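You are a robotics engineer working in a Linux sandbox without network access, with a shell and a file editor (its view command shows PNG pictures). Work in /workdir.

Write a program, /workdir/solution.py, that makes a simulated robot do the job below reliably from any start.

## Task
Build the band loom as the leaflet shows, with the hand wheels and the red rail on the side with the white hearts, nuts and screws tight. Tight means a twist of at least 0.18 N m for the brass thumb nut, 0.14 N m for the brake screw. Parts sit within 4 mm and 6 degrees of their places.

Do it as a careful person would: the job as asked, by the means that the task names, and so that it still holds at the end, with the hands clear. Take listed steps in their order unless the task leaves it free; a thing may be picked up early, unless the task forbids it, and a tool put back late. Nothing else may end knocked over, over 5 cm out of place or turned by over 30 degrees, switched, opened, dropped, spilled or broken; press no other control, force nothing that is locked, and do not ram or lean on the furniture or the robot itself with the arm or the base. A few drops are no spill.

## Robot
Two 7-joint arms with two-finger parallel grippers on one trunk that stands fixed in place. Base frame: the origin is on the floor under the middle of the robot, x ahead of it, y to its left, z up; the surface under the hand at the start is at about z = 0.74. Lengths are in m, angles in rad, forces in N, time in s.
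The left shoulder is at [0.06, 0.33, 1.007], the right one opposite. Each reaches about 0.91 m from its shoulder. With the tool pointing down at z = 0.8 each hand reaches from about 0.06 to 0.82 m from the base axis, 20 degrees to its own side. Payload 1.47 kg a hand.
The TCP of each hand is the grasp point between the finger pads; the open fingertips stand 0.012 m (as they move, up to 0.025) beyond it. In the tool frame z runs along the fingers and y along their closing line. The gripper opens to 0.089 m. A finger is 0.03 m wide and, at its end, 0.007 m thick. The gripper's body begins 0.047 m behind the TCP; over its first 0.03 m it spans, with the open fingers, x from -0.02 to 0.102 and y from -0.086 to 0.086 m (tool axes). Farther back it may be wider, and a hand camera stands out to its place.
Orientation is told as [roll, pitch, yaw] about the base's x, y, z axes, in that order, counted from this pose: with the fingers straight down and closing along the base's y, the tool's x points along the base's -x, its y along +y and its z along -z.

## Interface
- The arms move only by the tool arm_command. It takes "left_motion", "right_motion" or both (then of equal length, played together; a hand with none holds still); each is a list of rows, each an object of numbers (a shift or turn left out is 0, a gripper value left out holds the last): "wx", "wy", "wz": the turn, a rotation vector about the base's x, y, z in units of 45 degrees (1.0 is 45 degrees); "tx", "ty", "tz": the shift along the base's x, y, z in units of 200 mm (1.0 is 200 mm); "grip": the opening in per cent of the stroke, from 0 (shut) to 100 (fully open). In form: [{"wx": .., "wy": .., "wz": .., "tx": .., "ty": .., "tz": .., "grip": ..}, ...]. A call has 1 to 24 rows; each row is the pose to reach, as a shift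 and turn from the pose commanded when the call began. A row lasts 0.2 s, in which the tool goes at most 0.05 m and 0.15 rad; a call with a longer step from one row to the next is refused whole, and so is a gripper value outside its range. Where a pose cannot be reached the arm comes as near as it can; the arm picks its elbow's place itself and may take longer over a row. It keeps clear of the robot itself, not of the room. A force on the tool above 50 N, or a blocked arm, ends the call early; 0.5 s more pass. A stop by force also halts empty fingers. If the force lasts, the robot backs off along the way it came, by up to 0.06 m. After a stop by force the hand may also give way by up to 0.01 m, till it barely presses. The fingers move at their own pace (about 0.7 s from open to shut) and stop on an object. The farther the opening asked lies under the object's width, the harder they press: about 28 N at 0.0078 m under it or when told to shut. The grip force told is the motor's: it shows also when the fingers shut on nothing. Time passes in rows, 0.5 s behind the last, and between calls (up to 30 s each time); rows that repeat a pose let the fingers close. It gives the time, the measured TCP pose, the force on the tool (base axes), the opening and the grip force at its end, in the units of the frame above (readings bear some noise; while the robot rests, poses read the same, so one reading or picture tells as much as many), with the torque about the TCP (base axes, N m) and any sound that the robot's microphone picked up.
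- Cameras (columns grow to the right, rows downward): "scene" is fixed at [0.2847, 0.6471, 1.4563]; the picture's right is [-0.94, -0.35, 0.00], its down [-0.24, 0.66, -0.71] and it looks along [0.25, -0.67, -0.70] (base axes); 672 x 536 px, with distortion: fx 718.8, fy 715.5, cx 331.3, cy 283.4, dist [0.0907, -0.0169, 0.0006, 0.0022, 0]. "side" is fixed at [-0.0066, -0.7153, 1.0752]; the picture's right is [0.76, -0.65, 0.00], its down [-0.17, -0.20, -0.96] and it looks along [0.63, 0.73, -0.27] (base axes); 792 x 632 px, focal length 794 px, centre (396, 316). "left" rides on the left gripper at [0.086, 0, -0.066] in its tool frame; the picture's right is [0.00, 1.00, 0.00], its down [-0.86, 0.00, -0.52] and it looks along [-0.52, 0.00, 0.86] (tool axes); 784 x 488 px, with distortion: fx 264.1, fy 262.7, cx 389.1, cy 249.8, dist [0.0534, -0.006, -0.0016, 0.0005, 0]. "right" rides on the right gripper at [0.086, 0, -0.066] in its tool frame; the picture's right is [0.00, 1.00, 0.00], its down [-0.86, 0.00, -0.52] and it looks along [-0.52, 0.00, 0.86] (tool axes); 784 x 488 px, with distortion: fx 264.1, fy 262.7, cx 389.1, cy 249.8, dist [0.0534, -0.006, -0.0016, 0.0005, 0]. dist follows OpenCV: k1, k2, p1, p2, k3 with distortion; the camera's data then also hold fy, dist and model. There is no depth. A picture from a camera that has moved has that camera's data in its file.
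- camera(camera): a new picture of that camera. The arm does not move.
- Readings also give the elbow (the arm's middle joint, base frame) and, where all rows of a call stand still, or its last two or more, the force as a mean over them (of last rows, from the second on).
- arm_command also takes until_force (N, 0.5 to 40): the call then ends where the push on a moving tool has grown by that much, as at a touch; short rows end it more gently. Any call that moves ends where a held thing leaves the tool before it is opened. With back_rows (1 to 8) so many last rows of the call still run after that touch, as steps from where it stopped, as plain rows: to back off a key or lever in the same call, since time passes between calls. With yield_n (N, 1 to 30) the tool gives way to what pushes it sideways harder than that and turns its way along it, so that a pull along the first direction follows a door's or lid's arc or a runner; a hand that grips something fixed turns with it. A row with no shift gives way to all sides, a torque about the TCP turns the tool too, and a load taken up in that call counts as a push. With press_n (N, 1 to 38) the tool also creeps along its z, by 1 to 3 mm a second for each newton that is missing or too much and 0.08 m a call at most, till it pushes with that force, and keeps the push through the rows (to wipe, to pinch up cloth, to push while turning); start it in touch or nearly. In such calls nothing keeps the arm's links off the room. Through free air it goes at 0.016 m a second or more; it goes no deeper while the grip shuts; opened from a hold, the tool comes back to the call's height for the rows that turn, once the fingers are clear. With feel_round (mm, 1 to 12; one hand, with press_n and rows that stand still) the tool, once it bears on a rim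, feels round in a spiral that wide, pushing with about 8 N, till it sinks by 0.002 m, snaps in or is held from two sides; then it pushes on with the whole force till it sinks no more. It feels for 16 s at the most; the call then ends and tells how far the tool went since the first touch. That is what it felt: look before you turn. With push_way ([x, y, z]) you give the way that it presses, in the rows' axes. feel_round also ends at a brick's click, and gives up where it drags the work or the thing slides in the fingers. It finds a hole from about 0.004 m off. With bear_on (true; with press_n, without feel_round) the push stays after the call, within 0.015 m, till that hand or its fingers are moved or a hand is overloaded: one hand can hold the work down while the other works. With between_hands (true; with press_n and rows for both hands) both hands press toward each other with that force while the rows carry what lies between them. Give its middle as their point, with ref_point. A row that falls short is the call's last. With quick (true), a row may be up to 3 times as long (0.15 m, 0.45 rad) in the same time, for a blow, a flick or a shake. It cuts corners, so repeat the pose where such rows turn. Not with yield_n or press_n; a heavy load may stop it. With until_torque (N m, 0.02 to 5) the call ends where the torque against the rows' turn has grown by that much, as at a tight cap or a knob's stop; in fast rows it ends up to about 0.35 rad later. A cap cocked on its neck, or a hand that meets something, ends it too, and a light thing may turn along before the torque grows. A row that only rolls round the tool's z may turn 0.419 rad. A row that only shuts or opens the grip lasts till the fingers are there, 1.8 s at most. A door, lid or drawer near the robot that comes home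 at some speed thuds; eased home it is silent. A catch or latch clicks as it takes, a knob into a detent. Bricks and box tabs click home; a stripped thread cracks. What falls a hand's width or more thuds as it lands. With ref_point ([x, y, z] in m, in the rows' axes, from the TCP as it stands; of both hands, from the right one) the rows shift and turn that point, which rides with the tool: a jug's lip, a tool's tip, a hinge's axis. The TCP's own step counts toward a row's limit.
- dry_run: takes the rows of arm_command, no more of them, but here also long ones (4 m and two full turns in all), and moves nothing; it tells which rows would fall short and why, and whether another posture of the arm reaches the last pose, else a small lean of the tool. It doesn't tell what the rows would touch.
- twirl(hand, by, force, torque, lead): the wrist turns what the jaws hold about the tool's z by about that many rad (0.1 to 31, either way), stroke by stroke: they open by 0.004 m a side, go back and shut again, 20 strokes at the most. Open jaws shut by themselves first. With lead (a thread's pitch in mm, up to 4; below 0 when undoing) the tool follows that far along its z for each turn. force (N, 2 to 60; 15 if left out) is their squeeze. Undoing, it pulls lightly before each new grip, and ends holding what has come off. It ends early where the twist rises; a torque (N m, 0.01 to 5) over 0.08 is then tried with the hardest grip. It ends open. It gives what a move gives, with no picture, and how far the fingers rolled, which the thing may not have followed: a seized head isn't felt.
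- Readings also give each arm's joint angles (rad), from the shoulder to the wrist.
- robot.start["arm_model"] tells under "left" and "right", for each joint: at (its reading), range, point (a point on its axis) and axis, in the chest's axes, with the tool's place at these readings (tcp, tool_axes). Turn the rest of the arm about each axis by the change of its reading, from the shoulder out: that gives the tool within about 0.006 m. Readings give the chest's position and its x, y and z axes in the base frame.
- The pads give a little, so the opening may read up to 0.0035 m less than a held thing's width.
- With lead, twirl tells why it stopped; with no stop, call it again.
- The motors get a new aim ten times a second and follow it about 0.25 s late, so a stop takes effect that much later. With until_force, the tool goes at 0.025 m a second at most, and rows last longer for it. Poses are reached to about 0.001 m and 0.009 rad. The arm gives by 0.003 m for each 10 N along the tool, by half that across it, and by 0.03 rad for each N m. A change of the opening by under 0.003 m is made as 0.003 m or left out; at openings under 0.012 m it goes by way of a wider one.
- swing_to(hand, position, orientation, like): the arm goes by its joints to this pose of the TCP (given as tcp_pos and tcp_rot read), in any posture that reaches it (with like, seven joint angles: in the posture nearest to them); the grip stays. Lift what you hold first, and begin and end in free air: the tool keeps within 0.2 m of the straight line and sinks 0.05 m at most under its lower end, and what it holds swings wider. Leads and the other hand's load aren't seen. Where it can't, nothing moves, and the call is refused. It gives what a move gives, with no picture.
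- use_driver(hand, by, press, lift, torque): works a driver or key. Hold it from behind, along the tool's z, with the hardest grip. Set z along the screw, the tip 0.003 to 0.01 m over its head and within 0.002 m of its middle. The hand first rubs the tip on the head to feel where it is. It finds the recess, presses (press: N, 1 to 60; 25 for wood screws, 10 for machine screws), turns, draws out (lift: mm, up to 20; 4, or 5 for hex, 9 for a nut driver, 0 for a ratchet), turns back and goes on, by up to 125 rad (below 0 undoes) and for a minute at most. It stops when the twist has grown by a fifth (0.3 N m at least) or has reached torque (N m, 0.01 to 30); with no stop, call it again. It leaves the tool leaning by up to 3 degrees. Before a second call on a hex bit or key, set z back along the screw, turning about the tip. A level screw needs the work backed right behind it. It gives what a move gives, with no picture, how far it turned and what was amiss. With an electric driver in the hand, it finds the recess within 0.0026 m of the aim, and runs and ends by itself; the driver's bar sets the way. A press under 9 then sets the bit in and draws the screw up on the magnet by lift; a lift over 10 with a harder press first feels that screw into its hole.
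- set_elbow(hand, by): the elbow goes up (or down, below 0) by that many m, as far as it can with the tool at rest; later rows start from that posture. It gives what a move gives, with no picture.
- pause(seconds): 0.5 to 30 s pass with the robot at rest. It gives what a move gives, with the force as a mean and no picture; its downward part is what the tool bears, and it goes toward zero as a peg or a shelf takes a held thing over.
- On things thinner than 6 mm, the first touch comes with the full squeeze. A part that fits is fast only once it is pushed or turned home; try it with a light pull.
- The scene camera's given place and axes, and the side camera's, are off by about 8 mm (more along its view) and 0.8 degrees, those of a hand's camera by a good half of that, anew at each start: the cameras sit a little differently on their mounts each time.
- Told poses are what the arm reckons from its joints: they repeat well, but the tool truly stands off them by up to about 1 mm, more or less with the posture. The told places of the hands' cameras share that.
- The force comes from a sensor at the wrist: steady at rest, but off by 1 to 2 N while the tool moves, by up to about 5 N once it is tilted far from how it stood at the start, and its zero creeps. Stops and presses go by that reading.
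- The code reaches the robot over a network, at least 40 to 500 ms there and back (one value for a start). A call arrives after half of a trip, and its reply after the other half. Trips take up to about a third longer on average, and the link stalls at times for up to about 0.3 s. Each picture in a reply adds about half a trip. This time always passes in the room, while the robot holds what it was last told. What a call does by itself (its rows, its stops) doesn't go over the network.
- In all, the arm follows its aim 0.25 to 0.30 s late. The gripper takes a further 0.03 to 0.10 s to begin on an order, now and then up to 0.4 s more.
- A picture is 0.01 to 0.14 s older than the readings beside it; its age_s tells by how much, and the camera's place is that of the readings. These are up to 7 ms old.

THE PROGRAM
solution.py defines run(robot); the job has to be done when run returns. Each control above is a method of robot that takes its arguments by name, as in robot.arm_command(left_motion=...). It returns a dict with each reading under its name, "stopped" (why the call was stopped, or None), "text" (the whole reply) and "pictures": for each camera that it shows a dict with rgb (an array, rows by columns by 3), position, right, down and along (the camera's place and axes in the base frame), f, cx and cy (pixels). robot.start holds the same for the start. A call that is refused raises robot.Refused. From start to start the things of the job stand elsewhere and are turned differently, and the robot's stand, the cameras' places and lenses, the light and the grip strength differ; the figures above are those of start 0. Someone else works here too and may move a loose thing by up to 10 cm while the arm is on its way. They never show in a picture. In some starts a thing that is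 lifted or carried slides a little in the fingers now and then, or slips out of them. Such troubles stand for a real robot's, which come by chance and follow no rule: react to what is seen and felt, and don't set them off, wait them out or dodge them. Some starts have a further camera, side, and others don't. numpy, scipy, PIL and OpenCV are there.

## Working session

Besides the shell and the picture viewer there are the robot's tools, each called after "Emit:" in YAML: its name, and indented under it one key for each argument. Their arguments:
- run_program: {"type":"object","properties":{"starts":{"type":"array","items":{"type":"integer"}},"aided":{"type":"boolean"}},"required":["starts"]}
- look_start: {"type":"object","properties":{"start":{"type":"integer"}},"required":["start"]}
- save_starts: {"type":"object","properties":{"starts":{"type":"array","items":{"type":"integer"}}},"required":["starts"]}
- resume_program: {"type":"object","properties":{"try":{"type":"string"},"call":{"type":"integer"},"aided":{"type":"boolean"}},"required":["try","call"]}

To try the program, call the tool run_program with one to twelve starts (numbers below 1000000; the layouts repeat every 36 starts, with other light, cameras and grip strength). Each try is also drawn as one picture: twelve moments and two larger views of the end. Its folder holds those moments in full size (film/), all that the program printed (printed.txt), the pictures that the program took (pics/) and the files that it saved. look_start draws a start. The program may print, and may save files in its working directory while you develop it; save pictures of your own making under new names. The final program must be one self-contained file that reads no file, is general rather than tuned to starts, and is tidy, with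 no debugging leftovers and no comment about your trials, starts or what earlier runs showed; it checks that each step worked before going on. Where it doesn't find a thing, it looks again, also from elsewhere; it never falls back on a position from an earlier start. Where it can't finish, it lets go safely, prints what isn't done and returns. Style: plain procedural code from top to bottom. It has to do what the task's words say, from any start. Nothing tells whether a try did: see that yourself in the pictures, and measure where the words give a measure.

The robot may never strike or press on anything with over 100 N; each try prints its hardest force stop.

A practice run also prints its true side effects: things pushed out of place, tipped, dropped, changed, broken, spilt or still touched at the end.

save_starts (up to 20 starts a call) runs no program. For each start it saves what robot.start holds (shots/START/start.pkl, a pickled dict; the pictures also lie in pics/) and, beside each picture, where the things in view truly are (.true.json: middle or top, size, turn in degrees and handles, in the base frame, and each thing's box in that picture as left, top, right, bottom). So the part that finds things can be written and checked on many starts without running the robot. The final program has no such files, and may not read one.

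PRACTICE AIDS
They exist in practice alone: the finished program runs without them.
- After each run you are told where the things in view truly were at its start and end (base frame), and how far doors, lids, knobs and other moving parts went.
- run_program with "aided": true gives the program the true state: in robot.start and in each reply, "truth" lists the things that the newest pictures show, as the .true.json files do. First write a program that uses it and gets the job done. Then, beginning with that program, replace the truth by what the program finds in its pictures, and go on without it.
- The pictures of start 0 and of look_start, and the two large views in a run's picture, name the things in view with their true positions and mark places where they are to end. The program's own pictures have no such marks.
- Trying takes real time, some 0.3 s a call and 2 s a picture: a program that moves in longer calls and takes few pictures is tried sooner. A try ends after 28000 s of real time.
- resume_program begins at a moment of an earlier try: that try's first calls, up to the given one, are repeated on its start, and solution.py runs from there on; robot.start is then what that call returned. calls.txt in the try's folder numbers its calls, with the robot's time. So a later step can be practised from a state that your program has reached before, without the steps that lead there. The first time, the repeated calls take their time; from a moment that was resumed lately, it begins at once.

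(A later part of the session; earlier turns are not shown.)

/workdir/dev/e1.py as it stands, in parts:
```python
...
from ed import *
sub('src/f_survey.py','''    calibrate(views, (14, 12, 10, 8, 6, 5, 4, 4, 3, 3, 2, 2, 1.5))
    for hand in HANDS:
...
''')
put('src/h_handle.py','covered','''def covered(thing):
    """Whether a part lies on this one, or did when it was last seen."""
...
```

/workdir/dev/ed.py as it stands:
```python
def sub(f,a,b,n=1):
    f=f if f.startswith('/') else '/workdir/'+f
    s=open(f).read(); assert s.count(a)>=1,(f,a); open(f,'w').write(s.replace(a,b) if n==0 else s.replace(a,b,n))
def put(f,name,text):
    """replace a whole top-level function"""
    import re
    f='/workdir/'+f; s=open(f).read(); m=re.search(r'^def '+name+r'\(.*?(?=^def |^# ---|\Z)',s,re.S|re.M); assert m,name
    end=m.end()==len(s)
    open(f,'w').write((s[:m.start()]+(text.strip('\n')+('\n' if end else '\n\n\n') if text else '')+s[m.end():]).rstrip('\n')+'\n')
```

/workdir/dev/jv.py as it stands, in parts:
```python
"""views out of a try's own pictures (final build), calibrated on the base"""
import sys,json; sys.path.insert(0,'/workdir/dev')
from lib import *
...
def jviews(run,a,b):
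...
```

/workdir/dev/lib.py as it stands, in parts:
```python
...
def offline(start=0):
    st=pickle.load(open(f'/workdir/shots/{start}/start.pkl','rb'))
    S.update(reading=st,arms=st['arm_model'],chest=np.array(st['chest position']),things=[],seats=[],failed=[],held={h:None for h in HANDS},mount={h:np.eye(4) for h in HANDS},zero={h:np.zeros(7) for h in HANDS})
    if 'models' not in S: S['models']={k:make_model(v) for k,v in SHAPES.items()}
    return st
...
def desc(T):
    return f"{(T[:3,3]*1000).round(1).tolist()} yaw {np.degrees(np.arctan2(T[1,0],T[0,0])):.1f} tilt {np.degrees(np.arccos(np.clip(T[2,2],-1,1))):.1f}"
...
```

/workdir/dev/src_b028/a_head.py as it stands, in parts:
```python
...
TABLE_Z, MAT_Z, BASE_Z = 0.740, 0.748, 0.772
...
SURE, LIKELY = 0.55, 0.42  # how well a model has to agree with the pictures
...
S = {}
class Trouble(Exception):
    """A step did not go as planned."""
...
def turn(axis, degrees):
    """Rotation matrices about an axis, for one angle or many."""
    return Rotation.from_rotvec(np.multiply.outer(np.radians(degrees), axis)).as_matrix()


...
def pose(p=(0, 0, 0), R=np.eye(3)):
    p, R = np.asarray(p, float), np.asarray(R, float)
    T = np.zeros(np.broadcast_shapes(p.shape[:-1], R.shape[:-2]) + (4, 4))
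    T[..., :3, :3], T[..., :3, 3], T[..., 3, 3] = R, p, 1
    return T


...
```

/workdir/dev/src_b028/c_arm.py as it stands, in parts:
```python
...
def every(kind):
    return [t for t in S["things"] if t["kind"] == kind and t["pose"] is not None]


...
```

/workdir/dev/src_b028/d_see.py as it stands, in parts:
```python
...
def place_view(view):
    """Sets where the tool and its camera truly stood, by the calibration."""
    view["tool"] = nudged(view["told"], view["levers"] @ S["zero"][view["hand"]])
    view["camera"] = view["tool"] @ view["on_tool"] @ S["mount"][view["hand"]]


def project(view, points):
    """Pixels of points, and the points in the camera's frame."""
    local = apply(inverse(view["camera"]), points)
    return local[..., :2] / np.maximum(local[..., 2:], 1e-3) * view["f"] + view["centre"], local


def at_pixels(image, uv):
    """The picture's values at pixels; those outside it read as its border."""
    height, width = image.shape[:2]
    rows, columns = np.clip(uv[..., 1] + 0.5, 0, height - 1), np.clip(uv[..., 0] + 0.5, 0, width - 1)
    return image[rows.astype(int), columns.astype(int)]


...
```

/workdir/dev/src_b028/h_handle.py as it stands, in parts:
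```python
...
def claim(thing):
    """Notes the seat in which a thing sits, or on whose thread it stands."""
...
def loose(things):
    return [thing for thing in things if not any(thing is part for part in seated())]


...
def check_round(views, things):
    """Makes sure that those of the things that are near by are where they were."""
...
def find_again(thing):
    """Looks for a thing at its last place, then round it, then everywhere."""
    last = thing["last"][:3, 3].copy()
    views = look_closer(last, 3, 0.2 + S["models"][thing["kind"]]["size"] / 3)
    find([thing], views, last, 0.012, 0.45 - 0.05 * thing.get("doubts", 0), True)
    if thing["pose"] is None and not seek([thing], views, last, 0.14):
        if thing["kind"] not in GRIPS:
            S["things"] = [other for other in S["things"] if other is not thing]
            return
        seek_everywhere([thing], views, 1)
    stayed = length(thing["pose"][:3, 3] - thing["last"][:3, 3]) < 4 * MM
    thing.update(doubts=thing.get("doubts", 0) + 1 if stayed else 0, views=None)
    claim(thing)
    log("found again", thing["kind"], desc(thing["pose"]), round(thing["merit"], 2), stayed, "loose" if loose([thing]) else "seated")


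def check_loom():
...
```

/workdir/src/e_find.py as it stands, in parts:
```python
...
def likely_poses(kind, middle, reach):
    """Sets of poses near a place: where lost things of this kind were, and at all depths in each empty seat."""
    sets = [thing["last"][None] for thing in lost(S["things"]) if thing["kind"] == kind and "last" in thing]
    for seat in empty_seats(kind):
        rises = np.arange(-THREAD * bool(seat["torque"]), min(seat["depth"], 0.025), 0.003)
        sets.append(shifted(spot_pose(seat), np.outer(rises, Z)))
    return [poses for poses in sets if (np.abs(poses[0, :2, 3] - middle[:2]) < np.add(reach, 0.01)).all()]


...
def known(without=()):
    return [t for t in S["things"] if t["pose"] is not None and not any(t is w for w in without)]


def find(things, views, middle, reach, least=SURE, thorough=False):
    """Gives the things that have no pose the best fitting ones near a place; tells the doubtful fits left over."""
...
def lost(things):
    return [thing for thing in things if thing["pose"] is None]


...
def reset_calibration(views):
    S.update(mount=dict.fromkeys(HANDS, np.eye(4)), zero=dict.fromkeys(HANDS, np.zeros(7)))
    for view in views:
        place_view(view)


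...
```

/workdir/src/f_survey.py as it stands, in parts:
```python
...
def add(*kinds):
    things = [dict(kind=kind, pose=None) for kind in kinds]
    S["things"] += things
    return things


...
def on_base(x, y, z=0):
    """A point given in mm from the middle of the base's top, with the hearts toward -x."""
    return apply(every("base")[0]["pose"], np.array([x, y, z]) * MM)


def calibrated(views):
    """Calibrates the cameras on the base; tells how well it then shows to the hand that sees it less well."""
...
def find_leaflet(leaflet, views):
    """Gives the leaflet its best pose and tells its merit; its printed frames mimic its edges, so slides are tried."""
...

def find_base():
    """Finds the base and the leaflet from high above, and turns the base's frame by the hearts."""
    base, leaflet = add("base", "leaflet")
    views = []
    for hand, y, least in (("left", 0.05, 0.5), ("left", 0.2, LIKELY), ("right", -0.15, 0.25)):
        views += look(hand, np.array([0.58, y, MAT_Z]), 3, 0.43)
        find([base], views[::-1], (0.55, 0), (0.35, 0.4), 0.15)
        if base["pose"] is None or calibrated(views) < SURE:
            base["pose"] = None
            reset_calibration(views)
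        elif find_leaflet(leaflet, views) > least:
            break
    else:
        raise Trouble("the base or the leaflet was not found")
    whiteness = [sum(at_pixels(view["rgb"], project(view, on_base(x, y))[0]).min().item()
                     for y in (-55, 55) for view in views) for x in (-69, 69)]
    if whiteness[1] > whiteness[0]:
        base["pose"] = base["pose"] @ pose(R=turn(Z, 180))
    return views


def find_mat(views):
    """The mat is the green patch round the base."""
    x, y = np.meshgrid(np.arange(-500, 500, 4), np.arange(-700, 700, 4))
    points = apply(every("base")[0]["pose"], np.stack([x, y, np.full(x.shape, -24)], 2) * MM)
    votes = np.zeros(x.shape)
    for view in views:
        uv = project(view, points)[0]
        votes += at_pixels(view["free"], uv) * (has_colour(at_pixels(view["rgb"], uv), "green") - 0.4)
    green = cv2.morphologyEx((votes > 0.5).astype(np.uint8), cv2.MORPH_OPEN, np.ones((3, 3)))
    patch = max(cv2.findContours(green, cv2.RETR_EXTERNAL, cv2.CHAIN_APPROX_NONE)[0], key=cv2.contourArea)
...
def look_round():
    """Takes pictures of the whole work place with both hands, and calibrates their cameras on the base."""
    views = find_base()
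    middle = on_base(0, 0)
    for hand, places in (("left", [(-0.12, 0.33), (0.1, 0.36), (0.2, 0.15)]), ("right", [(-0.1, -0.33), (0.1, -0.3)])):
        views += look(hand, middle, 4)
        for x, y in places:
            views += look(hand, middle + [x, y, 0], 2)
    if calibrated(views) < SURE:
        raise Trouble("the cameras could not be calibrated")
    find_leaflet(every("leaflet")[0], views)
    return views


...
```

```bash
cd /workdir && python3 - <<'E'
import sys; sys.path.insert(0,'/workdir/dev')
from ed import *
sub('src/e_find.py','''    sets = [thing["last"][None] for thing in lost(S["things"]) if thing["kind"] == kind and "last" in thing]
''','''    sets = [t["last"][None] for t in lost(S["things"]) if t["kind"] == kind and t.get("last") is not None]
''')
put('src/f_survey.py','find_base','''
def find_base():
    """Finds the base and the leaflet from high above."""
    base, leaflet = add("base", "leaflet")
    views = []
    for hand, y, least in (("left", 0.05, 0.5), ("left", 0.2, LIKELY), ("right", -0.15, 0.25)):
        views += look(hand, np.array([0.58, y, MAT_Z]), 3, 0.43)
        find([base], views[::-1], (0.55, 0), (0.35, 0.4), 0.15)
        if base["pose"] is None or calibrated(views) < SURE:
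            base["pose"] = None
            reset_calibration(views)
        elif find_leaflet(leaflet, views) > least:
            return views
    raise Trouble("the base or the leaflet was not found")


def whiteness(points, views):
    """How white the views show these points, by the median."""
    pixels = [(view, project(view, points)[0]) for view in views]
    return np.median(np.vstack([at_pixels(view["rgb"], uv)[at_pixels(view["free"], uv)] for view, uv in pixels]).min(1))


def find_hearts(views):
    """Turns the base's frame so that the white hearts lie toward its -x."""
    base = every("base")[0]
    here, opposite = (whiteness([on_base(x, -55), on_base(x, 55)], views) for x in (-69, 69))
    log("hearts", here, opposite)
    if opposite > here:
        base["pose"] = base["pose"] @ pose(R=turn(Z, 180))
''')
sub('src/f_survey.py','''    find_leaflet(every("leaflet")[0], views)
''','''    find_leaflet(every("leaflet")[0], views)
    find_hearts(views)
''')
sub('src/h_handle.py','''    thing.update(doubts=thing.get("doubts", 0) + 1 if stayed else 0, views=None)
    claim(thing)
''','''    thing.update(doubts=thing.get("doubts", 0) + 1 if stayed else 0, views=None)
    claim(thing)
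    if thing["doubts"] > 1:
        check_round(views, loose(known([thing])))
''')
E
cat > dev/x7.py <<'E'
"""the new survey on saved pictures"""
from jv import *
for run in sys.argv[1:]:
    offline(); allv=jviews(run,1,75)[:21]; q=list(allv); out=[]; t0=time.time()
    def look(hand,target,count,distance=0.26):
        vs=[q.pop(0) for _ in range(min(count,len(q)))]
        for v in vs: place_view(v)
        return vs
    lib.look=look; lib.log=lambda *a:out.append(str(a))
    if not hasattr(lib,'_fl'): lib._fl=lib.find_leaflet
    def fl(l,v):
        s=lib._fl(l,v); T=l['pose']; out.append('%d views %.2f@%d,%d,%d'%(len(v),s,*(T[:2,3]*1000),np.degrees(np.arctan2(T[1,0],T[0,0])))); return s
    lib.find_leaflet=fl
    views=lib.look_round()
    print(run[4:],*out,desc(every('base')[0]['pose'])[:-9],'%.0f s'%(time.time()-t0),sep=' | ',flush=True)
E
cd dev; export OMP_NUM_THREADS=1 OPENBLAS_NUM_THREADS=1; L=($(ls ../runs | grep '^02[678]_')); timeout 570 python3 x7.py ${L[@]:0:16} > /tmp/o1.txt 2>&1 & timeout 570 python3 x7.py ${L[@]:16} > /tmp/o2.txt 2>&1; wait; cat /tmp/o1.txt /tmp/o2.txt | sed "s/np.float64//g; s/'//g"
```

```text
start1000 | 3 views 0.68@828,-2,12 | 21 views 0.78@827,-5,12 | (hearts, (249.0), (107.0)) | [559.9, -20.0, 772.0] yaw -0.1 | 13 s
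start1003 | 3 views 0.80@791,-80,-4 | 21 views 0.85@791,-80,-4 | (hearts, (222.0), (98.0)) | [560.1, -70.2, 772.0] yaw -0.1 | 13 s
start1009 | 3 views 0.78@818,-94,7 | 21 views 0.82@818,-96,7 | (hearts, (254.0), (113.0)) | [559.5, -18.7, 772.0] yaw -0.0 | 15 s
start1012 | 3 views 0.81@696,-10,-8 | 21 views 0.72@696,-11,-8 | (hearts, (255.0), (120.0)) | [459.3, 31.1, 772.0] yaw 0.1 | 20 s
start1016 | 3 views 0.62@810,-81,-3 | 21 views 0.64@809,-82,-3 | (hearts, (229.5), (87.5)) | [559.0, -20.3, 772.0] yaw 0.0 | 15 s
start1019 | 3 views 0.78@756,1,4 | 21 views 0.78@755,2,4 | (hearts, (227.5), (100.0)) | [511.1, 29.4, 772.0] yaw -0.2 | 18 s
start1022 | 3 views 0.65@849,-67,10 | 21 views 0.58@848,-67,10 | (hearts, (251.5), (93.0)) | [610.0, -20.4, 772.0] yaw -0.1 | 13 s
start1026 | 3 views 0.81@712,59,0 | 21 views 0.83@712,58,0 | (hearts, (223.0), (97.0)) | [459.8, 30.6, 772.0] yaw 0.0 | 15 s
start1029 | 3 views 0.76@711,-8,3 | 21 views 0.83@711,-7,4 | (hearts, (237.0), (105.0)) | [460.2, 29.9, 772.0] yaw -0.1 | 17 s
start1033 | 3 views 0.65@780,-115,7 | 21 views 0.81@776,-113,7 | (hearts, (248.0), (109.5)) | [560.8, -20.5, 772.0] yaw -0.1 | 12 s
start2016 | 3 views 0.75@761,-42,-7 | 21 views 0.83@761,-43,-7 | (hearts, (254.0), (115.0)) | [509.4, -20.1, 772.0] yaw -0.1 | 14 s
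start2018 | 3 views 0.81@652,-10,0 | 21 views 0.69@653,-12,0 | (hearts, (226.0), (96.0)) | [410.9, 81.4, 772.0] yaw 0.1 | 21 s
start2019 | 3 views 0.55@793,-86,2 | 21 views 0.71@794,-84,1 | (hearts, (251.0), (105.0)) | [560.3, 29.4, 772.0] yaw -0.1 | 13 s
start2021 | 3 views 0.78@927,111,-10 | 21 views 0.82@927,111,-10 | (hearts, (232.0), (106.5)) | [660.7, 129.9, 772.0] yaw -0.1 | 15 s
start2022 | 3 views 0.69@695,184,0 | 21 views 0.78@694,184,0 | (hearts, (234.0), (90.0)) | [459.6, 129.8, 772.0] yaw -0.0 | 17 s
start2023 | 3 views 0.71@828,39,10 | 21 views 0.82@828,39,9 | (hearts, (242.0), (90.0)) | [560.4, 29.4, 772.0] yaw -0.0 | 12 s
start2025 | 3 views 0.72@755,136,-8 | 21 views 0.75@755,137,-8 | (hearts, (253.0), (106.0)) | [510.0, 30.2, 772.0] yaw -0.1 | 13 s
start2026 | 3 views 0.70@813,-140,1 | 21 views 0.73@811,-140,0 | (hearts, (245.0), (98.0)) | [559.4, -19.8, 772.0] yaw 0.0 | 15 s
start2028 | 3 views 0.59@754,119,1 | 21 views 0.55@752,108,3 | (hearts, (252.0), (101.0)) | [509.9, 29.3, 772.0] yaw 0.1 | 18 s
start2029 | 3 views 0.85@667,84,-3 | 21 views 0.83@667,84,-2 | (hearts, (254.0), (116.0)) | [409.6, 79.9, 772.0] yaw -0.0 | 18 s
start2031 | 3 views 0.71@812,76,-8 | 21 views 0.71@812,77,-9 | (hearts, (238.0), (108.0)) | [559.9, 79.5, 772.0] yaw -0.0 | 17 s
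start2025 | 3 views 0.73@755,136,-8 | 21 views 0.76@755,137,-8 | (hearts, (253.0), (107.5)) | [510.0, 30.2, 772.0] yaw -0.1 | 14 s
start2032 | 3 views 0.72@851,-67,0 | 21 views 0.76@850,-66,0 | (hearts, (237.0), (96.0)) | [609.1, -69.5, 772.0] yaw -0.1 | 14 s
start2033 | 3 views 0.72@861,-7,5 | 21 views 0.76@861,-8,5 | (hearts, (253.5), (108.0)) | [610.0, 80.6, 772.0] yaw -0.1 | 16 s
start2035 | 3 views 0.78@824,127,-6 | 21 views 0.83@823,130,-6 | (hearts, (243.0), (107.5)) | [559.6, 129.0, 772.0] yaw -0.1 | 14 s
start2036 | 3 views 0.75@793,60,6 | 21 views 0.78@792,61,7 | (hearts, (255.0), (128.5)) | [559.8, 131.5, 772.0] yaw 0.1 | 18 s
start2038 | 3 views 0.66@829,35,-6 | 21 views 0.76@828,37,-6 | (hearts, (239.0), (100.5)) | [559.9, 29.7, 772.0] yaw 0.0 | 13 s
start2039 | 3 views 0.71@864,-64,-3 | 21 views 0.77@863,-63,-3 | (hearts, (99.0), (243.0)) | [610.8, 28.4, 772.0] yaw -0.1 | 13 s
start2040 | 3 views 0.85@666,41,-9 | 21 views 0.84@666,42,-8 | (hearts, (237.5), (89.5)) | [409.3, 79.8, 772.0] yaw 0.0 | 16 s
start2042 | 3 views 0.75@872,146,-10 | 21 views 0.79@873,144,-10 | (hearts, (253.5), (123.0)) | [609.6, 79.3, 772.0] yaw -0.1 | 12 s
start2043 | 3 views 0.79@659,23,-2 | 21 views 0.69@659,23,-2 | (hearts, (254.0), (107.0)) | [459.8, 79.5, 772.0] yaw 0.1 | 22 s
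start2045 | 3 views 0.78@810,19,1 | 21 views 0.82@809,19,1 | (hearts, (244.5), (107.0)) | [559.6, -19.3, 772.0] yaw 0.0 | 15 s
```

```bash
cd /workdir; ls; wc -l src/*.py solution.py; ls runs 2>/dev/null | tail -15
```

```text
dev
pics
runs
shots
solution.py
src
start0
   173 src/a_head.py
   179 src/b_model.py
   257 src/c_arm.py
   184 src/d_see.py
   347 src/e_find.py
   175 src/f_survey.py
   225 src/g_plan.py
   431 src/h_handle.py
   103 src/i_task.py
  2024 solution.py
  4098 total
027_start2028
027_start2029
027_start2031
028_start2025
028_start2032
028_start2033
028_start2035
028_start2036
028_start2038
028_start2039
028_start2040
028_start2042
028_start2043
028_start2045
drops
```

```bash
cd /workdir; cat src/c_arm.py
```

```text
# ---------------------------------------------------------------- the arms

def arm_poses(hand, joints):
    """Tool poses, joint places and joint axes for rows of joint angles."""
    arm = S["arms"][hand]
    R, t = np.tile(np.eye(3), (len(joints), 1, 1)), np.tile(S["chest"], (len(joints), 1))
    places, axes = [], []
    for axis, point, angle in zip(unit(np.array(arm["axis"])), np.array(arm["point"]), (joints - arm["at"]).T):
        places.append(R @ point + t)
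        axes.append(R @ axis)
        K = np.cross(np.eye(3), axis)
        R = R @ (np.eye(3) + np.sin(angle)[:, None, None] * K + (1 - np.cos(angle))[:, None, None] * K @ K)
        t = places[-1] - R @ point
    return pose(R @ arm["tcp"] + t, R @ np.array(arm["tool_axes"]).T), np.stack(places, 1), np.stack(axes, 1)


def shoulder(hand):
    return S["chest"] + S["arms"][hand]["point"][0]


def solve_arm(hand, T):
    """Elbow-up joint angles that come nearest to each tool pose, and by how much they miss it."""
    sense = np.sign(S["arms"][hand]["axis"][0][2])
    wrist = T[:, :3, 3] - 0.15 * T[:, :3, 2] - shoulder(hand)
    bearing = np.arctan2(wrist[:, 1], wrist[:, 0])
    joints = np.tile([0, 0.2, 0, 1.8, 0, 1.2, 0], (len(T), 1))
    joints[:, 0] = sense * bearing
    joints[:, 6] = sense * (bearing - np.arctan2(-T[:, 0, 1], T[:, 1, 1]) + np.pi)
    low, high = np.array([[-2.8, -1.2, 0, 0.64, -1.9, 0.25, -9], [2.8, 1.6, 0, 3.0, 1.9, 2.8, 9]])
    for _ in range(14):
        now, places, axes = arm_poses(hand, joints)
        error = np.c_[T[:, :3, 3] - now[:, :3, 3], 0.15 * np.cross(now[:, :3, :3], T[:, :3, :3], axis=1).sum(2)]
        J = np.concatenate([np.cross(axes, now[:, None, :3, 3] - places), 0.3 * axes], 2)
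        pull = (J @ error[..., None])[..., 0]
        J[((joints <= low) & (pull <= 0)) | ((joints >= high) & (pull >= 0))] = 0
        step = (J @ np.linalg.solve(np.swapaxes(J, 1, 2) @ J + 2e-4 * np.eye(6), error[..., None]))[..., 0]
        joints = np.clip(joints + step / np.maximum(np.abs(step).max(1, keepdims=True) / 0.5, 1), low, high)
    joints[:, 6] = (joints[:, 6] + np.pi) % (2 * np.pi) - np.pi
    return joints, length(error) + (np.einsum("nij,nij->n", now[:, :3, :3], T[:, :3, :3]) < 2)


def in_reach(hand, T):
    """Joint angles for tool poses, and which of them are reached with room to spare at the wrist."""
    joints, miss = solve_arm(hand, T)
    return joints, (miss < 1 * MM) & (np.abs(joints[:, 6]) < 2.75)


def other_hand(hand):
    return HANDS[1 - HANDS.index(hand)]


def arm_room(hand, joints, around):
    """The free room of the forearm among things, and of the wrist in front of the other arm."""
    places = arm_poses(hand, joints)[1]
    along = places[:, 4] - places[:, 3]
    side = unit(np.cross(Z, along) + 1e-6)
    frames = pose(places[:, 3] + along / 2, np.stack([unit(along), side, np.cross(unit(along), side)], 2))
    halves = np.c_[length(along) / 2 + 0.06, np.tile([0.085, 0.065], (len(joints), 1))]
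    apart = length(places[:, 4:, :2] - shoulder(other_hand(hand))[:2]).min(1)
    return np.minimum(gaps((frames, halves), around), apart - 0.235)


def obstacles(without=()):
    """The boxes of the robot's columns and of all things, the lost ones where they were last."""
    skipped = list(without) + list(S["held"].values())
    placed = [(t["kind"], t.get("last") if t["pose"] is None else t["pose"]) for t in S["things"]
              if t["kind"] != "mat" and not any(t is other for other in skipped)]
    parts = [placed_boxes(S["models"][kind], T) for kind, T in placed if T is not None]
    parts += [placed_boxes(solid([(-75, 75, -75, 75, -270, 70)]), pose(shoulder(hand))) for hand in HANDS]
    return np.concatenate([p[0] for p in parts]), np.concatenate([p[1] for p in parts])


def floors():
    parts = [placed_boxes(solid([(-2000, 2000, -2000, 2000, -200, 0)]), pose(TABLE_Z * Z))]
    parts += [placed_boxes(S["models"]["mat"], t["pose"]) for t in every("mat")]
    return np.concatenate([p[0] for p in parts]), np.concatenate([p[1] for p in parts])


def hand_room(T, gap, around, far=0.03):
    """The least free room of the hand at tool poses; the fingers may come closer to things than its body."""
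    boxes = placed_boxes(hand_model(gap), T)
    spare = np.where(np.arange(boxes[0].shape[-3]) < 4, 0, 3 * MM)
    to_floor = gaps(boxes, floors(), 0.008) - 2 * spare
    return np.minimum(gaps(boxes, around, far) - spare, np.where(to_floor > 1 * MM, 1, to_floor - 1 * MM)).min(-1)


def every(kind):
    return [t for t in S["things"] if t["kind"] == kind and t["pose"] is not None]


def joint_state(hand):
    """The told tool pose, and how it shifts and turns with each joint."""
    reading = S["reading"]
    R = Rotation.from_euler("xyz", reading[hand + "_tcp_rot"]).as_matrix()
    T = pose(reading[hand + "_tcp_pos"], R @ TOOL_AT_ZERO)
    _, places, axes = arm_poses(hand, np.array([reading[hand + "_joint angles"]]))
    return T, np.c_[np.cross(axes[0], T[:3, 3] - places[0]), axes[0]].T


def tool_pose(hand):
    told, levers = joint_state(hand)
    return nudged(told, levers @ S["zero"][hand])


def finger_gap(hand):
    return S["reading"][hand + "_finger_gap"]


def contact_force(hand):
    return np.array(S["reading"][hand + "_contact_force"])


def command(control, **arguments):
    """Calls one of the robot's controls and keeps its readings."""
    reply = getattr(S["robot"], control)(**arguments)
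    if "left_tcp_pos" in reply:
        S["reading"] = reply
    return reply


def rows_from(start, poses):
    steps = [step_between(start, T) / np.repeat([0.2, np.pi / 4], 3) for T in poses]
    return [dict(zip(("tx", "ty", "tz", "wx", "wy", "wz"), map(float, step))) for step in steps]


def move(hand, goals, gap=None, pace=1.0, rest=0, **options):
    """Moves in straight lines through the goals; tells why the move was stopped, if it was."""
    path, last = [], tool_pose(hand)
    for goal in np.reshape(goals, (-1, 4, 4)):
        step = step_between(last, goal)
        n = int(max(length(step[:3]) / 0.046, length(step[3:]) / 0.14) / pace) + 1
        path += [nudged(last, step * (k + 1) / n) for k in range(n)]
        last = goal
    path += [last] * rest
    for first in range(0, len(path), 20):
        start, some = tool_pose(hand), path[first:first + 20]
        if first:
            some.insert(0, path[first - 1])
        rows = rows_from(start, some)
        if gap is not None:
            rows = [dict(row, grip=float(np.clip(100 * gap / FULL_GAP, 0, 100))) for row in rows]
        stopped = command("arm_command", **{hand + "_motion": rows}, **options)["stopped"]
        held, miss = S["held"][hand], step_between(some[-1], tool_pose(hand))
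        if held and finger_gap(hand) < max(held["width"] - 5 * MM, held["width"] / 2):
            T = tool_pose(hand) @ held["in_hand"]
            T[2, 3] = ground_under(T[:3, 3]) + lowest(S["models"][held["kind"]], T[:3, :3])
            S["held"][hand], held["last"] = None, T
            raise Trouble(f"the {held['kind']} slipped out of the fingers")
        if stopped or length(miss[:3]) > 6 * MM or length(miss[3:]) > 0.04:
            return stopped or "fell short"
    return None


def grip(hand, gap):
    move(hand, tool_pose(hand), gap=gap)


def natural_joints(hand):
    """The arm's joint angles with the elbow up, at the pose it has."""
    joints = solve_arm(hand, tool_pose(hand)[None])[0][0]
    joints[6] += 2 * np.pi * np.round((S["reading"][hand + "_joint angles"][6] - joints[6]) / (2 * np.pi))
    return joints


def swing(hand, T):
    """Goes to a pose in free air and takes up the elbow-up posture there."""
    command("swing_to", hand=hand, position=T[:3, 3].tolist(), like=solve_arm(hand, T[None])[0][0].tolist(),
            orientation=Rotation.from_matrix(T[:3, :3] @ TOOL_AT_ZERO).as_euler("xyz").tolist())


def path_room(hand, path, gap, around):
    """The free room of a hand, and of what it holds, at each tool pose."""
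    held = S["held"][hand]
    room = np.minimum(hand_room(path, gap, around), gaps(placed_boxes(hand_model(gap), path), floors()).min(1))
    if held:
        boxes = placed_boxes(S["models"][held["kind"]], path @ held["in_hand"])
        room = np.minimum(room, np.minimum(gaps(boxes, around), gaps(boxes, floors())).min(1))
    return room


def free_path(hand, goal, gap):
    """The lowest free path to the goal: up, across by the joints, and down."""
    start, held = tool_pose(hand), S["held"][hand]
    around = obstacles()
    first, last = natural_joints(hand), solve_arm(hand, goal[None])[0][0]
    best, under = (-1, None), 0.03
    if held:
        ends = np.array([start, goal]) @ held["in_hand"]
        bottoms = ends[:, 2, 3] - lowest(S["models"][held["kind"]], ends[:, :3, :3])
        under = max(under, start[2, 3] - bottoms[0], goal[2, 3] - bottoms[1])
    heights = CRUISE_Z + under + np.array([0, 0.03, 0.06, 0.09, 0.12, 0.16, 0.2, 0.26])
    for height in [0] * int(length(goal[:2, 3] - start[:2, 3]) < 0.04) + list(heights):
        raised = np.array([shifted(T, Z * max(height - T[2, 3], 0)) for T in (start, goal)])
        knots = [first, *solve_arm(hand, raised)[0], last]
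        knots[1][6] += 2 * np.pi * np.round((first[6] - knots[1][6]) / (2 * np.pi))
        knots[2][6] += 2 * np.pi * np.round((last[6] - knots[2][6]) / (2 * np.pi))
        legs = [a + (b - a) * np.linspace(0, 1, int(np.abs(b - a).max() / 0.025) + 2)[1:, None]
                for a, b in zip(knots, knots[1:])]
        joints = np.vstack(legs)
        path = arm_poses(hand, joints)[0]
        room = np.minimum(path_room(hand, path, gap, around), arm_room(hand, joints, around))
        from_ends = np.minimum(length(path[:, :2, 3] - start[:2, 3]), length(path[:, :2, 3] - goal[:2, 3]))
        need = np.clip(min(room[0], room[-1]) - 2 * MM + from_ends / 3, -1, 0.018)
        if (room - need).min() > best[0]:
            best = ((room - need).min(), path)
        if best[0] >= 0:
            break
    if best[0] < -8 * MM:
        raise Blocked("no free path")
    kept = [start]
    for T, following in zip(best[1], best[1][1:]):
        step = step_between(kept[-1], following)
        bend = unit(T[:3, 3] - kept[-1][:3, 3]) @ unit(following[:3, 3] - T[:3, 3])
        if length(step[:3]) > 0.045 or length(step[3:]) > 0.135 or (bend < 0.8 and length(step[:3]) > 0.015):
            kept.append(T)
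    return np.array(kept[1:] + [goal])


def park_pose(hand):
    side = np.sign(shoulder(hand)[1])
    return pose((0.33, side * 0.52, 1.06), turn(Z, 180 + side * 35) @ TOOL_AT_ZERO)


def park(hand):
    if length(tool_pose(hand)[:3, 3] - park_pose(hand)[:3, 3]) > 0.02:
        cross(hand, park_pose(hand), None, 0)


def travel(hand, goal, gap=None, rest=1):
    """Takes the hand to a pose through free air, with the other hand out of the way."""
    park(other_hand(hand))
    cross(hand, goal, gap, rest)


def make_room(hand):
    """Draws a hand that has got stuck away from the other arm, if nothing is in the way."""
    here = tool_pose(hand)
    away = unit((here[:3, 3] - shoulder(other_hand(hand))) * [1, 1, 0])
    path = shifted(here, np.outer([0.015, 0.03, 0.045], away))
    if path_room(hand, path, finger_gap(hand), obstacles()).min() > 5 * MM:
        move(hand, path[-1])


def cross(hand, goal, gap, rest):
    for attempt in range(3):
        if attempt == 2:
            make_room(hand)
        sag = arm_poses(hand, natural_joints(hand)[None])[1][0, 3, 2] - S["reading"][hand + "_elbow"][2]
        if sag > 0.04:
            command("set_elbow", hand=hand, by=float(sag))
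        path = free_path(hand, goal, max(finger_gap(hand), gap or 0))
        stopped = move(hand, path, gap=gap, rest=rest)
        if stopped != "fell short":
            break
    if stopped:
        raise (Blocked if stopped == "fell short" else Trouble)(f"the {hand} hand was stopped on its way: {stopped}")
```

```bash
cd /workdir; cat src/g_plan.py src/i_task.py
```

```text
# ---------------------------------------------------------------- planning grips

def grips_of(kind):
    """Tool poses in a thing's frame, the widths there, and costs that are low for a broad hold near the middle."""
    model = S["models"][kind]
    if "grips" not in model:
        across, back = (a.ravel() * MM for a in np.meshgrid(np.arange(-14.5, 15), np.arange(1.5, 25)))
        found = []
        for axis, width, points, insets in GRIPS[kind]:
            width, reach, rows = width * MM, tip_reach(width * MM), []
            by_faces = model["round"] and axis[2] == 1
            under = width / 2 - (1.2 if by_faces else 0.5) * MM
            pads = [np.c_[across, np.full(across.shape, side * under), reach - back] for side in (-1, 1)]
            R = turn_onto(Y, axis) @ turn(Y, [0] if by_faces else np.arange(0, 360, 15))[:, None] @ turn(Z, [0, 180])
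            R = R.reshape(-1, 3, 3)
            asides = (0, -0.01, 0.01, -0.02, 0.02)[:5 if by_faces else 3 if model["size"] < 0.06 else 1]
            for point, inset, aside in itertools.product(np.array(points) * MM, np.array(insets) * MM, asides):
                tools = pose(point - R @ [aside, 0, reach - inset], R)
                room = gaps(placed_boxes(hand_model(width + PLAY), tools), placed_boxes(model, np.eye(4))).min(1)
                rows += [(T, min(inside(model, apply(T, pad)).sum() for pad in pads), length(point), aside)
                         for T in tools[room > (2 if model["round"] else 4) * MM]]
            broadest = min(max(row[1] for row in rows), 250)
            for T, area, offset, aside in rows:
                if area > 0.15 * broadest:
                    cost = 0.25 * broadest / min(area, broadest) + offset * (4 + 50 * offset) + 50 * abs(aside)
                    found.append((T, width, cost, aside == 0))
        model["grips"] = dict(zip(("tools", "widths", "costs", "centred"), map(np.array, zip(*found))))
    return model["grips"]


def variants(model, T):
    """The poses that are as good for a thing as this one."""
    if not model["round"]:
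        return T @ pose(R=model["swaps"])
    level = unit(np.cross(Z, T[:3, 2])) if abs(T[2, 2]) < 0.9999 else Y
    R = np.stack([np.cross(level, T[:3, 2]), level, T[:3, 2]], 1)
    return pose(T[:3, 3], (R @ model["swaps"][:, None] @ turn(Z, np.arange(0, 360, 15))).reshape(-1, 3, 3))


def aligned(model, T, goal):
    """The pose that is as good as the goal and needs the least turn from T."""
    options = goal[:3, :3] @ model["swaps"]
    if model["round"]:
        options = [turn_onto(T[:3, 2], R[:, 2]) @ T[:3, :3] for R in options]
    return pose(goal[:3, 3], max(options, key=lambda R: np.trace(R.T @ T[:3, :3])))


def backed(T, distance):
    return shifted(T, -distance * T[..., :3, 2])


def efforts(tools, width, play, rise, around):
    """For both hands, what it costs to work at each tool pose: coming along the fingers, closing and going up."""
    costs, gap = np.full((2, len(tools)), np.inf), width + play
    ok = np.flatnonzero((tools[:, 2, 2] < -0.38) & (np.abs(tools[:, 2, 1]) < 0.72))
    room = np.full(len(tools), 0.008)
    for back, up in ((0, 0), (APPROACH / 2, 0), (APPROACH, 0), (0, rise / 2), (0, rise)):
        if len(ok):
            room[ok] = np.minimum(room[ok], hand_room(shifted(backed(tools[ok], back), up * Z), gap, around, 0.011))
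            ok = ok[room[ok] > 0.6 * MM]
    ok = ok[gaps(placed_boxes(solid(finger_boxes(width)[:2]), tools[ok]), around, 1 * MM).min(1) > 0]
    for k, hand in enumerate(HANDS):
        near = ok[length(tools[ok, :3, 3] - 0.25 * tools[ok, :3, 2] - shoulder(hand)) < 0.8]
        if len(near):
            poses = np.concatenate([tools[near], backed(tools[near], APPROACH), shifted(tools[near], rise * Z)])
            joints, reached = in_reach(hand, poses)
            reached &= arm_room(hand, joints, around) > 0.01
            joints, reached = joints.reshape(3, -1, 7), reached.reshape(3, -1).all(0)
            strain = 0.02 * joints[0, :, 6] ** 2 + 0.1 * joints[0, :, 4] ** 2
            strain += 2 * np.maximum(0.9 - joints[..., 3].min(0), 0)
            slant = 2.5 * (1 + tools[near, 2, 2]) + 1.5 * np.abs(tools[near, 2, 1])
            costs[k, near] = np.where(reached, strain + slant + 120 * (0.008 - room[near]), np.inf)
        for T in (T for failed, T in S["failed"] if failed == hand):
            costs[k] += 1.5 * (length(tools[:, :3, 3] - T[:3, 3]) < 0.02) * (
                np.einsum("nij,ij->n", tools[:, :3, :3], T[:3, :3]) > 2.8)
    return costs


def holds(kind, spot, around, grips, wanted, play, leans=(0,)):
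    """For both hands and each wanted grip: the least cost and the tool pose of holding a thing at a spot.

    A thing may lean about its x in the closing fingers, at a cost.
    """
    poses = np.array([variants(S["models"][kind], spot_pose(spot) @ pose(R=turn(X, lean))) for lean in leans])
    tools = poses.reshape(-1, 1, 4, 4) @ grips["tools"]
    costs = np.full((2,) + tools.shape[:2], np.inf)
    for width in np.unique(grips["widths"][wanted]):
        some = wanted & (grips["widths"] == width)
        costs[:, :, some] = efforts(tools[:, some].reshape(-1, 4, 4), width, play, spot["depth"] + HOVER,
                                    around).reshape(2, len(tools), -1)
    costs += np.repeat(np.abs(leans) / 12, poses.shape[1])[:, None]
    return costs.min(1), tools[costs.argmin(1), np.arange(len(wanted))]


def make_spot(on, at, depth=0, **details):
    """A place for a part, given in the frame of the thing it is on; depth is how far the part goes down into it."""
    return dict(on=on, at=at, depth=depth, **details)


def spot_pose(spot):
    return spot["on"]["pose"] @ spot["at"]


def depth_of(thing):
    """How far a thing has to rise to be free of what it may be in or on."""
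    return max([0.018] + [seat["depth"] for seat in empty_seats(thing["kind"])
                          if length(spot_pose(seat)[:2, 3] - thing["pose"][:2, 3]) < 0.01])


def stopovers(thing, around):
    """Free places where a thing can be put down to be gripped anew or by the other hand."""
    model, mat = S["models"][thing["kind"]], every("mat")[0]
    x, y = np.meshgrid(np.arange(-0.15, 0.151, 0.015), np.arange(-0.39, 0.391, 0.015))
    points = np.c_[x.ravel(), y.ravel(), np.zeros(x.size)]
    frames = mat["pose"] @ pose(points + 0.03 * Z)
    room = gaps((frames, np.tile([1e-3, 1e-3, 0.03], (len(points), 1))), around, 0.08)
    reach = np.max([length(frames[:, :2, 3] - shoulder(hand)[:2]) for hand in HANDS], 0)
    worth, spots = np.minimum(room, 0.065) - 0.15 * np.abs(reach - 0.58), []
    for _ in range(3):
        point = points[np.argmax(np.where(room > min(model["radius"], 0.025) + 0.008, worth, -9))]
        worth = worth - 0.05 * (length(points - point) < 0.12)
        for up in model["steady"]:
            R = turn(Z, np.arange(0, 360, 45)) @ turn_onto(up, Z)
            spots += [make_spot(mat, pose(point + lowest(model, r) * Z, r @ flip))
                      for r in R[distinct(model, R, 10)] for flip in model["flips"][:1 + model["footed"]]]
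    return [spot for spot in spots if gaps(placed_boxes(model, spot_pose(spot)), around).min() > 0.01
            and covers("mat", apply(spot_pose(spot), model["body"]), -0.01).all()]


def cradle_spots(thing, around):
    """A rail is rolled over by way of a free cradle, in whose slots it rests on one of its long edges."""
    model, mat, spots = S["models"][thing["kind"]], every("mat")[0], []
    for cradle, side, (roll, edge) in itertools.product(every("cradle"), (-1, 1), ((45, -3), (135, 9))):
        R = turn(X, side * roll)
        T = cradle["pose"] @ pose(MM * (11.4 * Z - R @ [0, -9 * side, edge]), R)
        if "rail" in thing["kind"] and gaps(placed_boxes(model, shifted(T, 0.012 * Z)), around).min() > 0:
            spots.append(make_spot(mat, inverse(mat["pose"]) @ T))
    return spots


def tipping_spots(thing, spots):
    """A nut on its head is let go just over the mat and nearly on its rim, onto which it then tips."""
    return [make_spot(spot["on"], shifted(spot["at"] @ pose(R=turn(Y, -14)), 5 * MM * Z)) for spot in spots
            if thing["kind"] == "nut" and thing["pose"][2, 2] < -0.9 and spot["at"][2, 0] > 0.99]


def route(thing, goal, hops, play):
    """The cheapest way of a thing to its goal in so many moves at the most: its cost and its first move."""
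    kind, around, grips = thing["kind"], obstacles([thing]), grips_of(thing["kind"])
    wanted = grips["centred"] | (play < PLAY)
    spots = [goal, make_spot(thing, np.eye(4), depth_of(thing))]
    options = [holds(kind, goal, around, grips, wanted, play),
               holds(kind, spots[1], around, grips, wanted, play, (0, -10, 10, -18, 18) if "rail" in kind else (0,))]
    wanted = (grips["centred"] & (hops > 2)) | np.isfinite(options[0][0]).any(0) | np.isfinite(options[1][0]).any(0)
    if hops > 1 and np.isfinite(options[1][0]).any():
        free = stopovers(thing, around)
        spots += free + cradle_spots(thing, around) + tipping_spots(thing, free)
        options += [holds(kind, spot, around, grips, wanted, play) for spot in spots[2:]]
    costs = np.array([option[0] + grips["costs"] / 2 for option in options])
    moves = np.array([(costs + leaving).min((1, 2)) for leaving in costs]) + 1.2
    moves[:, 1] = np.inf
    remaining = np.r_[0, np.full(len(spots) - 1, np.inf)]
    for _ in range(hops - 1):
        remaining = np.minimum(remaining, (moves + remaining).min(1))
    stop = np.argmin(moves[1] + remaining)
    k, g = np.unravel_index(np.argmin(costs[1] + costs[stop]), costs.shape[1:])
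    return dict(cost=moves[1, stop] + remaining[stop], thing=thing, spot=spots[stop], hand=HANDS[k], play=play,
                grip=grips["tools"][g], width=grips["widths"][g], take=options[1][1][k, g], put=options[stop][1][k, g])


def plan(things, goal):
    """The next move for one of the things, the one that gets to the goal most easily if any gets there at once."""
    best = min((route(thing, goal, 1, PLAY) for thing in things), key=lambda way: way["cost"])
    for thing, (hops, play, good) in itertools.product(things, ((2, PLAY, 3.3), (6, PLAY / 2, 9))):
        if best["cost"] > (good if thing is things[0] else 99):
            best = min(best, route(thing, goal, hops, play), key=lambda way: way["cost"])
    return best


def touches(model, T, heading):
    """Poses of the shut fingers from which to move a part along a heading, and which of them press on its top.

    They stand behind it, or on top of it if it rolls or lies on something smoother than the mat.
    """
    fingers, middle = finger_model(0), apply(T, model["body"].mean(0))
    leans = np.concatenate([turn(X, [0, -25, 25]), turn(Y, [-25, 25])])[:, None] @ turn(Z, [0, 90, 180, 270])
    R, ground = heading @ leans.reshape(-1, 3, 3) @ TOOL_AT_ZERO, ground_under(middle)
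    low = pose(np.c_[middle[:2] - tip_reach(0) * R[:, :2, 2], ground + 3 * MM + lowest(fingers, R)], R)
    ways = np.tile(-heading[:, 0], (len(R), 1))
    if ground != MAT_Z or (model["round"] and abs(T[2, 2]) < 0.7):
        tops = [shifted(low, (apply(T, point) - middle) * [1, 1, 0]) for point in model["body"][:8]]
        low, ways = np.concatenate([low] + tops), np.vstack([ways, np.tile(Z, (8 * len(R), 1))])
    tools = shifted(low, np.arange(0, model["radius"] + 0.04, 2 * MM)[:, None, None] * ways)
    clear = gaps(placed_boxes(fingers, tools), placed_boxes(model, T)).min(2) > 1 * MM
    return tools[clear.argmax(0), np.arange(len(ways))], ways[:, 2] > 0


def way_out(thing):
    """The best push that takes a part from where there is no room for a grip into the open."""
    kind, T, around = thing["kind"], thing["last"], obstacles([thing])
    model, grips, ways = S["models"][kind], grips_of(kind), []
    ground, along = ground_under(T[:3, 3]), max(T[:2, :3].T * (model["high"] - model["low"])[:, None], key=length)
    tall = around[0][:, 2, 3] + (np.abs(around[0][:, 2, :3]) * around[1]).sum(1) > ground + 4 * MM
    for heading in turn(Z, np.degrees(np.arctan2(along[1], along[0])) + np.arange(0, 360, 45)):
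        tools, on_top = touches(model, T, heading)
        for distance in (0.03, 0.06, 0.1):
            shifts = np.outer(np.linspace(0, distance, 11), heading[:, 0])
            room = gaps(placed_boxes(model, shifted(T, shifts)), (around[0][tall], around[1][tall])).min(1)
            jams = room.min() < np.clip(room[0] - 2 * MM, -7 * MM, -2 * MM)
            if jams or ground_under(T[:3, 3] + 1.3 * shifts[-1]) != ground:
                break
            costs = np.max([efforts(shifted(tools, shift), 0, 0, HOVER, around) for shift in shifts[::2]], 0)
            costs += on_top * (1 + 30 * length(backed(tools, -tip_reach(0))[:, :2, 3] - T[:2, 3]))
            k, g = np.unravel_index(np.argmin(costs), costs.shape)
            if np.isinf(costs[k, g]):
                break
            end = make_spot(dict(pose=shifted(T, shifts[-1])), np.eye(4), 0.018)
            choice = np.isfinite(holds(kind, end, around, grips, grips["centred"], PLAY)[0]).sum()
            ways.append(dict(worth=np.log1p(choice) + 30 * room[-1] - 15 * distance - costs[k, g] / 2, hand=HANDS[k],
                             tool=tools[g], on_top=on_top[g], shift=shifts[-1]))
    if not ways:
        raise Blocked(f"there is no room to grip the {kind} or to push it")
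    return max(ways, key=lambda way: way["worth"])


# ---------------------------------------------------------------- the loom

def seats():
    """The leaflet's steps 2 to 9: where each part goes, how far it slides in, and the twist that makes it tight."""
    base, rail = every("base")[0], every("red rail")[0]
    along, across = turn(Z, 90), turn(Y, 90)
    rows = [("notched post", base, (x, y, 18), along, 16, 0) for y in (-110, 110) for x in (68, -68)]
    rows += [("grooved post", base, (x, 0, 18), turn(Z, -90 * np.sign(x)), 105, 0) for x in (59, -59)]
    rows += [("warp beam", base, (0, 110, 38), across, 20, 0), ("cloth beam", base, (0, -110, 38), across, 20, 0)]
    rows += [("red rail", base, (-68, 0, 55), along, 37, 0), ("blue rail", base, (68, 0, 55), along, 37, 0)]
    rows += [("washer", base, (x, 0, 68), along, 25, 0) for x in (68, -68)]
    rows += [("nut", base, (x, 0, 85), along, 11, 0.26) for x in (68, -68)]
    rows += [("screw", rail, (x, 0, 11), along, 14, 0.2) for x in (110, -110)]
    rows += [("heddle", base, (0, 0, 45), along, 53, 0)]
    return [make_spot(on, pose(np.array(at) * MM, R), depth * MM, kind=kind, torque=torque,
                      part=None, tight=not torque, turned=0, mishaps=0)
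            for kind, on, at, R, depth, torque in rows]


def undone():
    return [seat for seat in S["seats"] if not (seat["part"] and seat["tight"])]


def recover():
    """Empties the hands and finds what is missing, after a look at the loom if it may have been pushed."""
    missing = [thing["last"][:3, 3] for thing in lost(S["things"])]
    if any(S["held"].values()) or (missing and covers("base", np.array(missing), 0.02).any()):
        check_loom()
    for hand in HANDS:
        if S["held"][hand]:
            put_aside(hand)
    for thing in lost(S["things"]):
        find_again(thing)


def work_on(seat):
    """Makes one move toward a seat: tightens its part, brings one to it, or sets one down for a better grip."""
    if seat["part"]:
        return fasten(seat)
    parts = loose(every(seat["kind"]))
    way = plan(parts, seat)
    if way["cost"] > 99 or way["thing"].get("doubts", 0) > 4:
        part = way["thing"] if way["cost"] < 99 else min(parts, key=lambda part: (part.get("doubts", 0), part["merit"]))
        lose(part)
        if part.get("doubts"):
            push_free(part)
        raise Blocked(f"no way to grip the {seat['kind']} was found")
    log("PLAN", seat["kind"], way["hand"], round(way["cost"], 1), "final" if way["spot"] is seat else "stop")
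    end = way["take"]
    try:
        pick_up(way)
        end = way["put"]
        set_down(way)
    except Trouble as trouble:
        if isinstance(trouble, Blocked) or S["held"][way["hand"]]:
            S["failed"].append((way["hand"], end))
        raise


def build():
    """Takes the leaflet's steps in their order, and after a mishap goes on from how things then stand."""
    for _ in range(120):
        try:
            recover()
            if not undone():
                check_loom()
                return
            checkpoint(undone()[0]["kind"])
            work_on(undone()[0])
        except (Trouble, S["robot"].Refused) as trouble:
            say("Trying again:", trouble)
            log("TROUBLE", trouble)
            seat = (undone() or S["seats"][-1:])[0]
            seat["mishaps"] += 1
            if seat["mishaps"] > 14:
                raise
    raise Trouble("there were too many moves")


def clear_hands():
    """Sets down what is still held, and takes both hands away from the work."""
    for hand in HANDS:
        for step in (put_aside, let_down, park):
            try:
                if S["held"][hand] or step is park:
                    step(hand)
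            except (Trouble, S["robot"].Refused) as trouble:
                print("While clearing the hands:", trouble)


def run(robot):
    try:
        set_up(robot)
        find_parts(look_round())
        S["seats"] = seats()
        build()
    except Exception as trouble:
        print(f"Giving up ({type(trouble).__name__}):", trouble)
    clear_hands()
    left = [seat["kind"] for seat in undone()] if S["seats"] else ["all parts"]
    print("Not done: " + ", ".join(left) if left else "The loom is built.")
```

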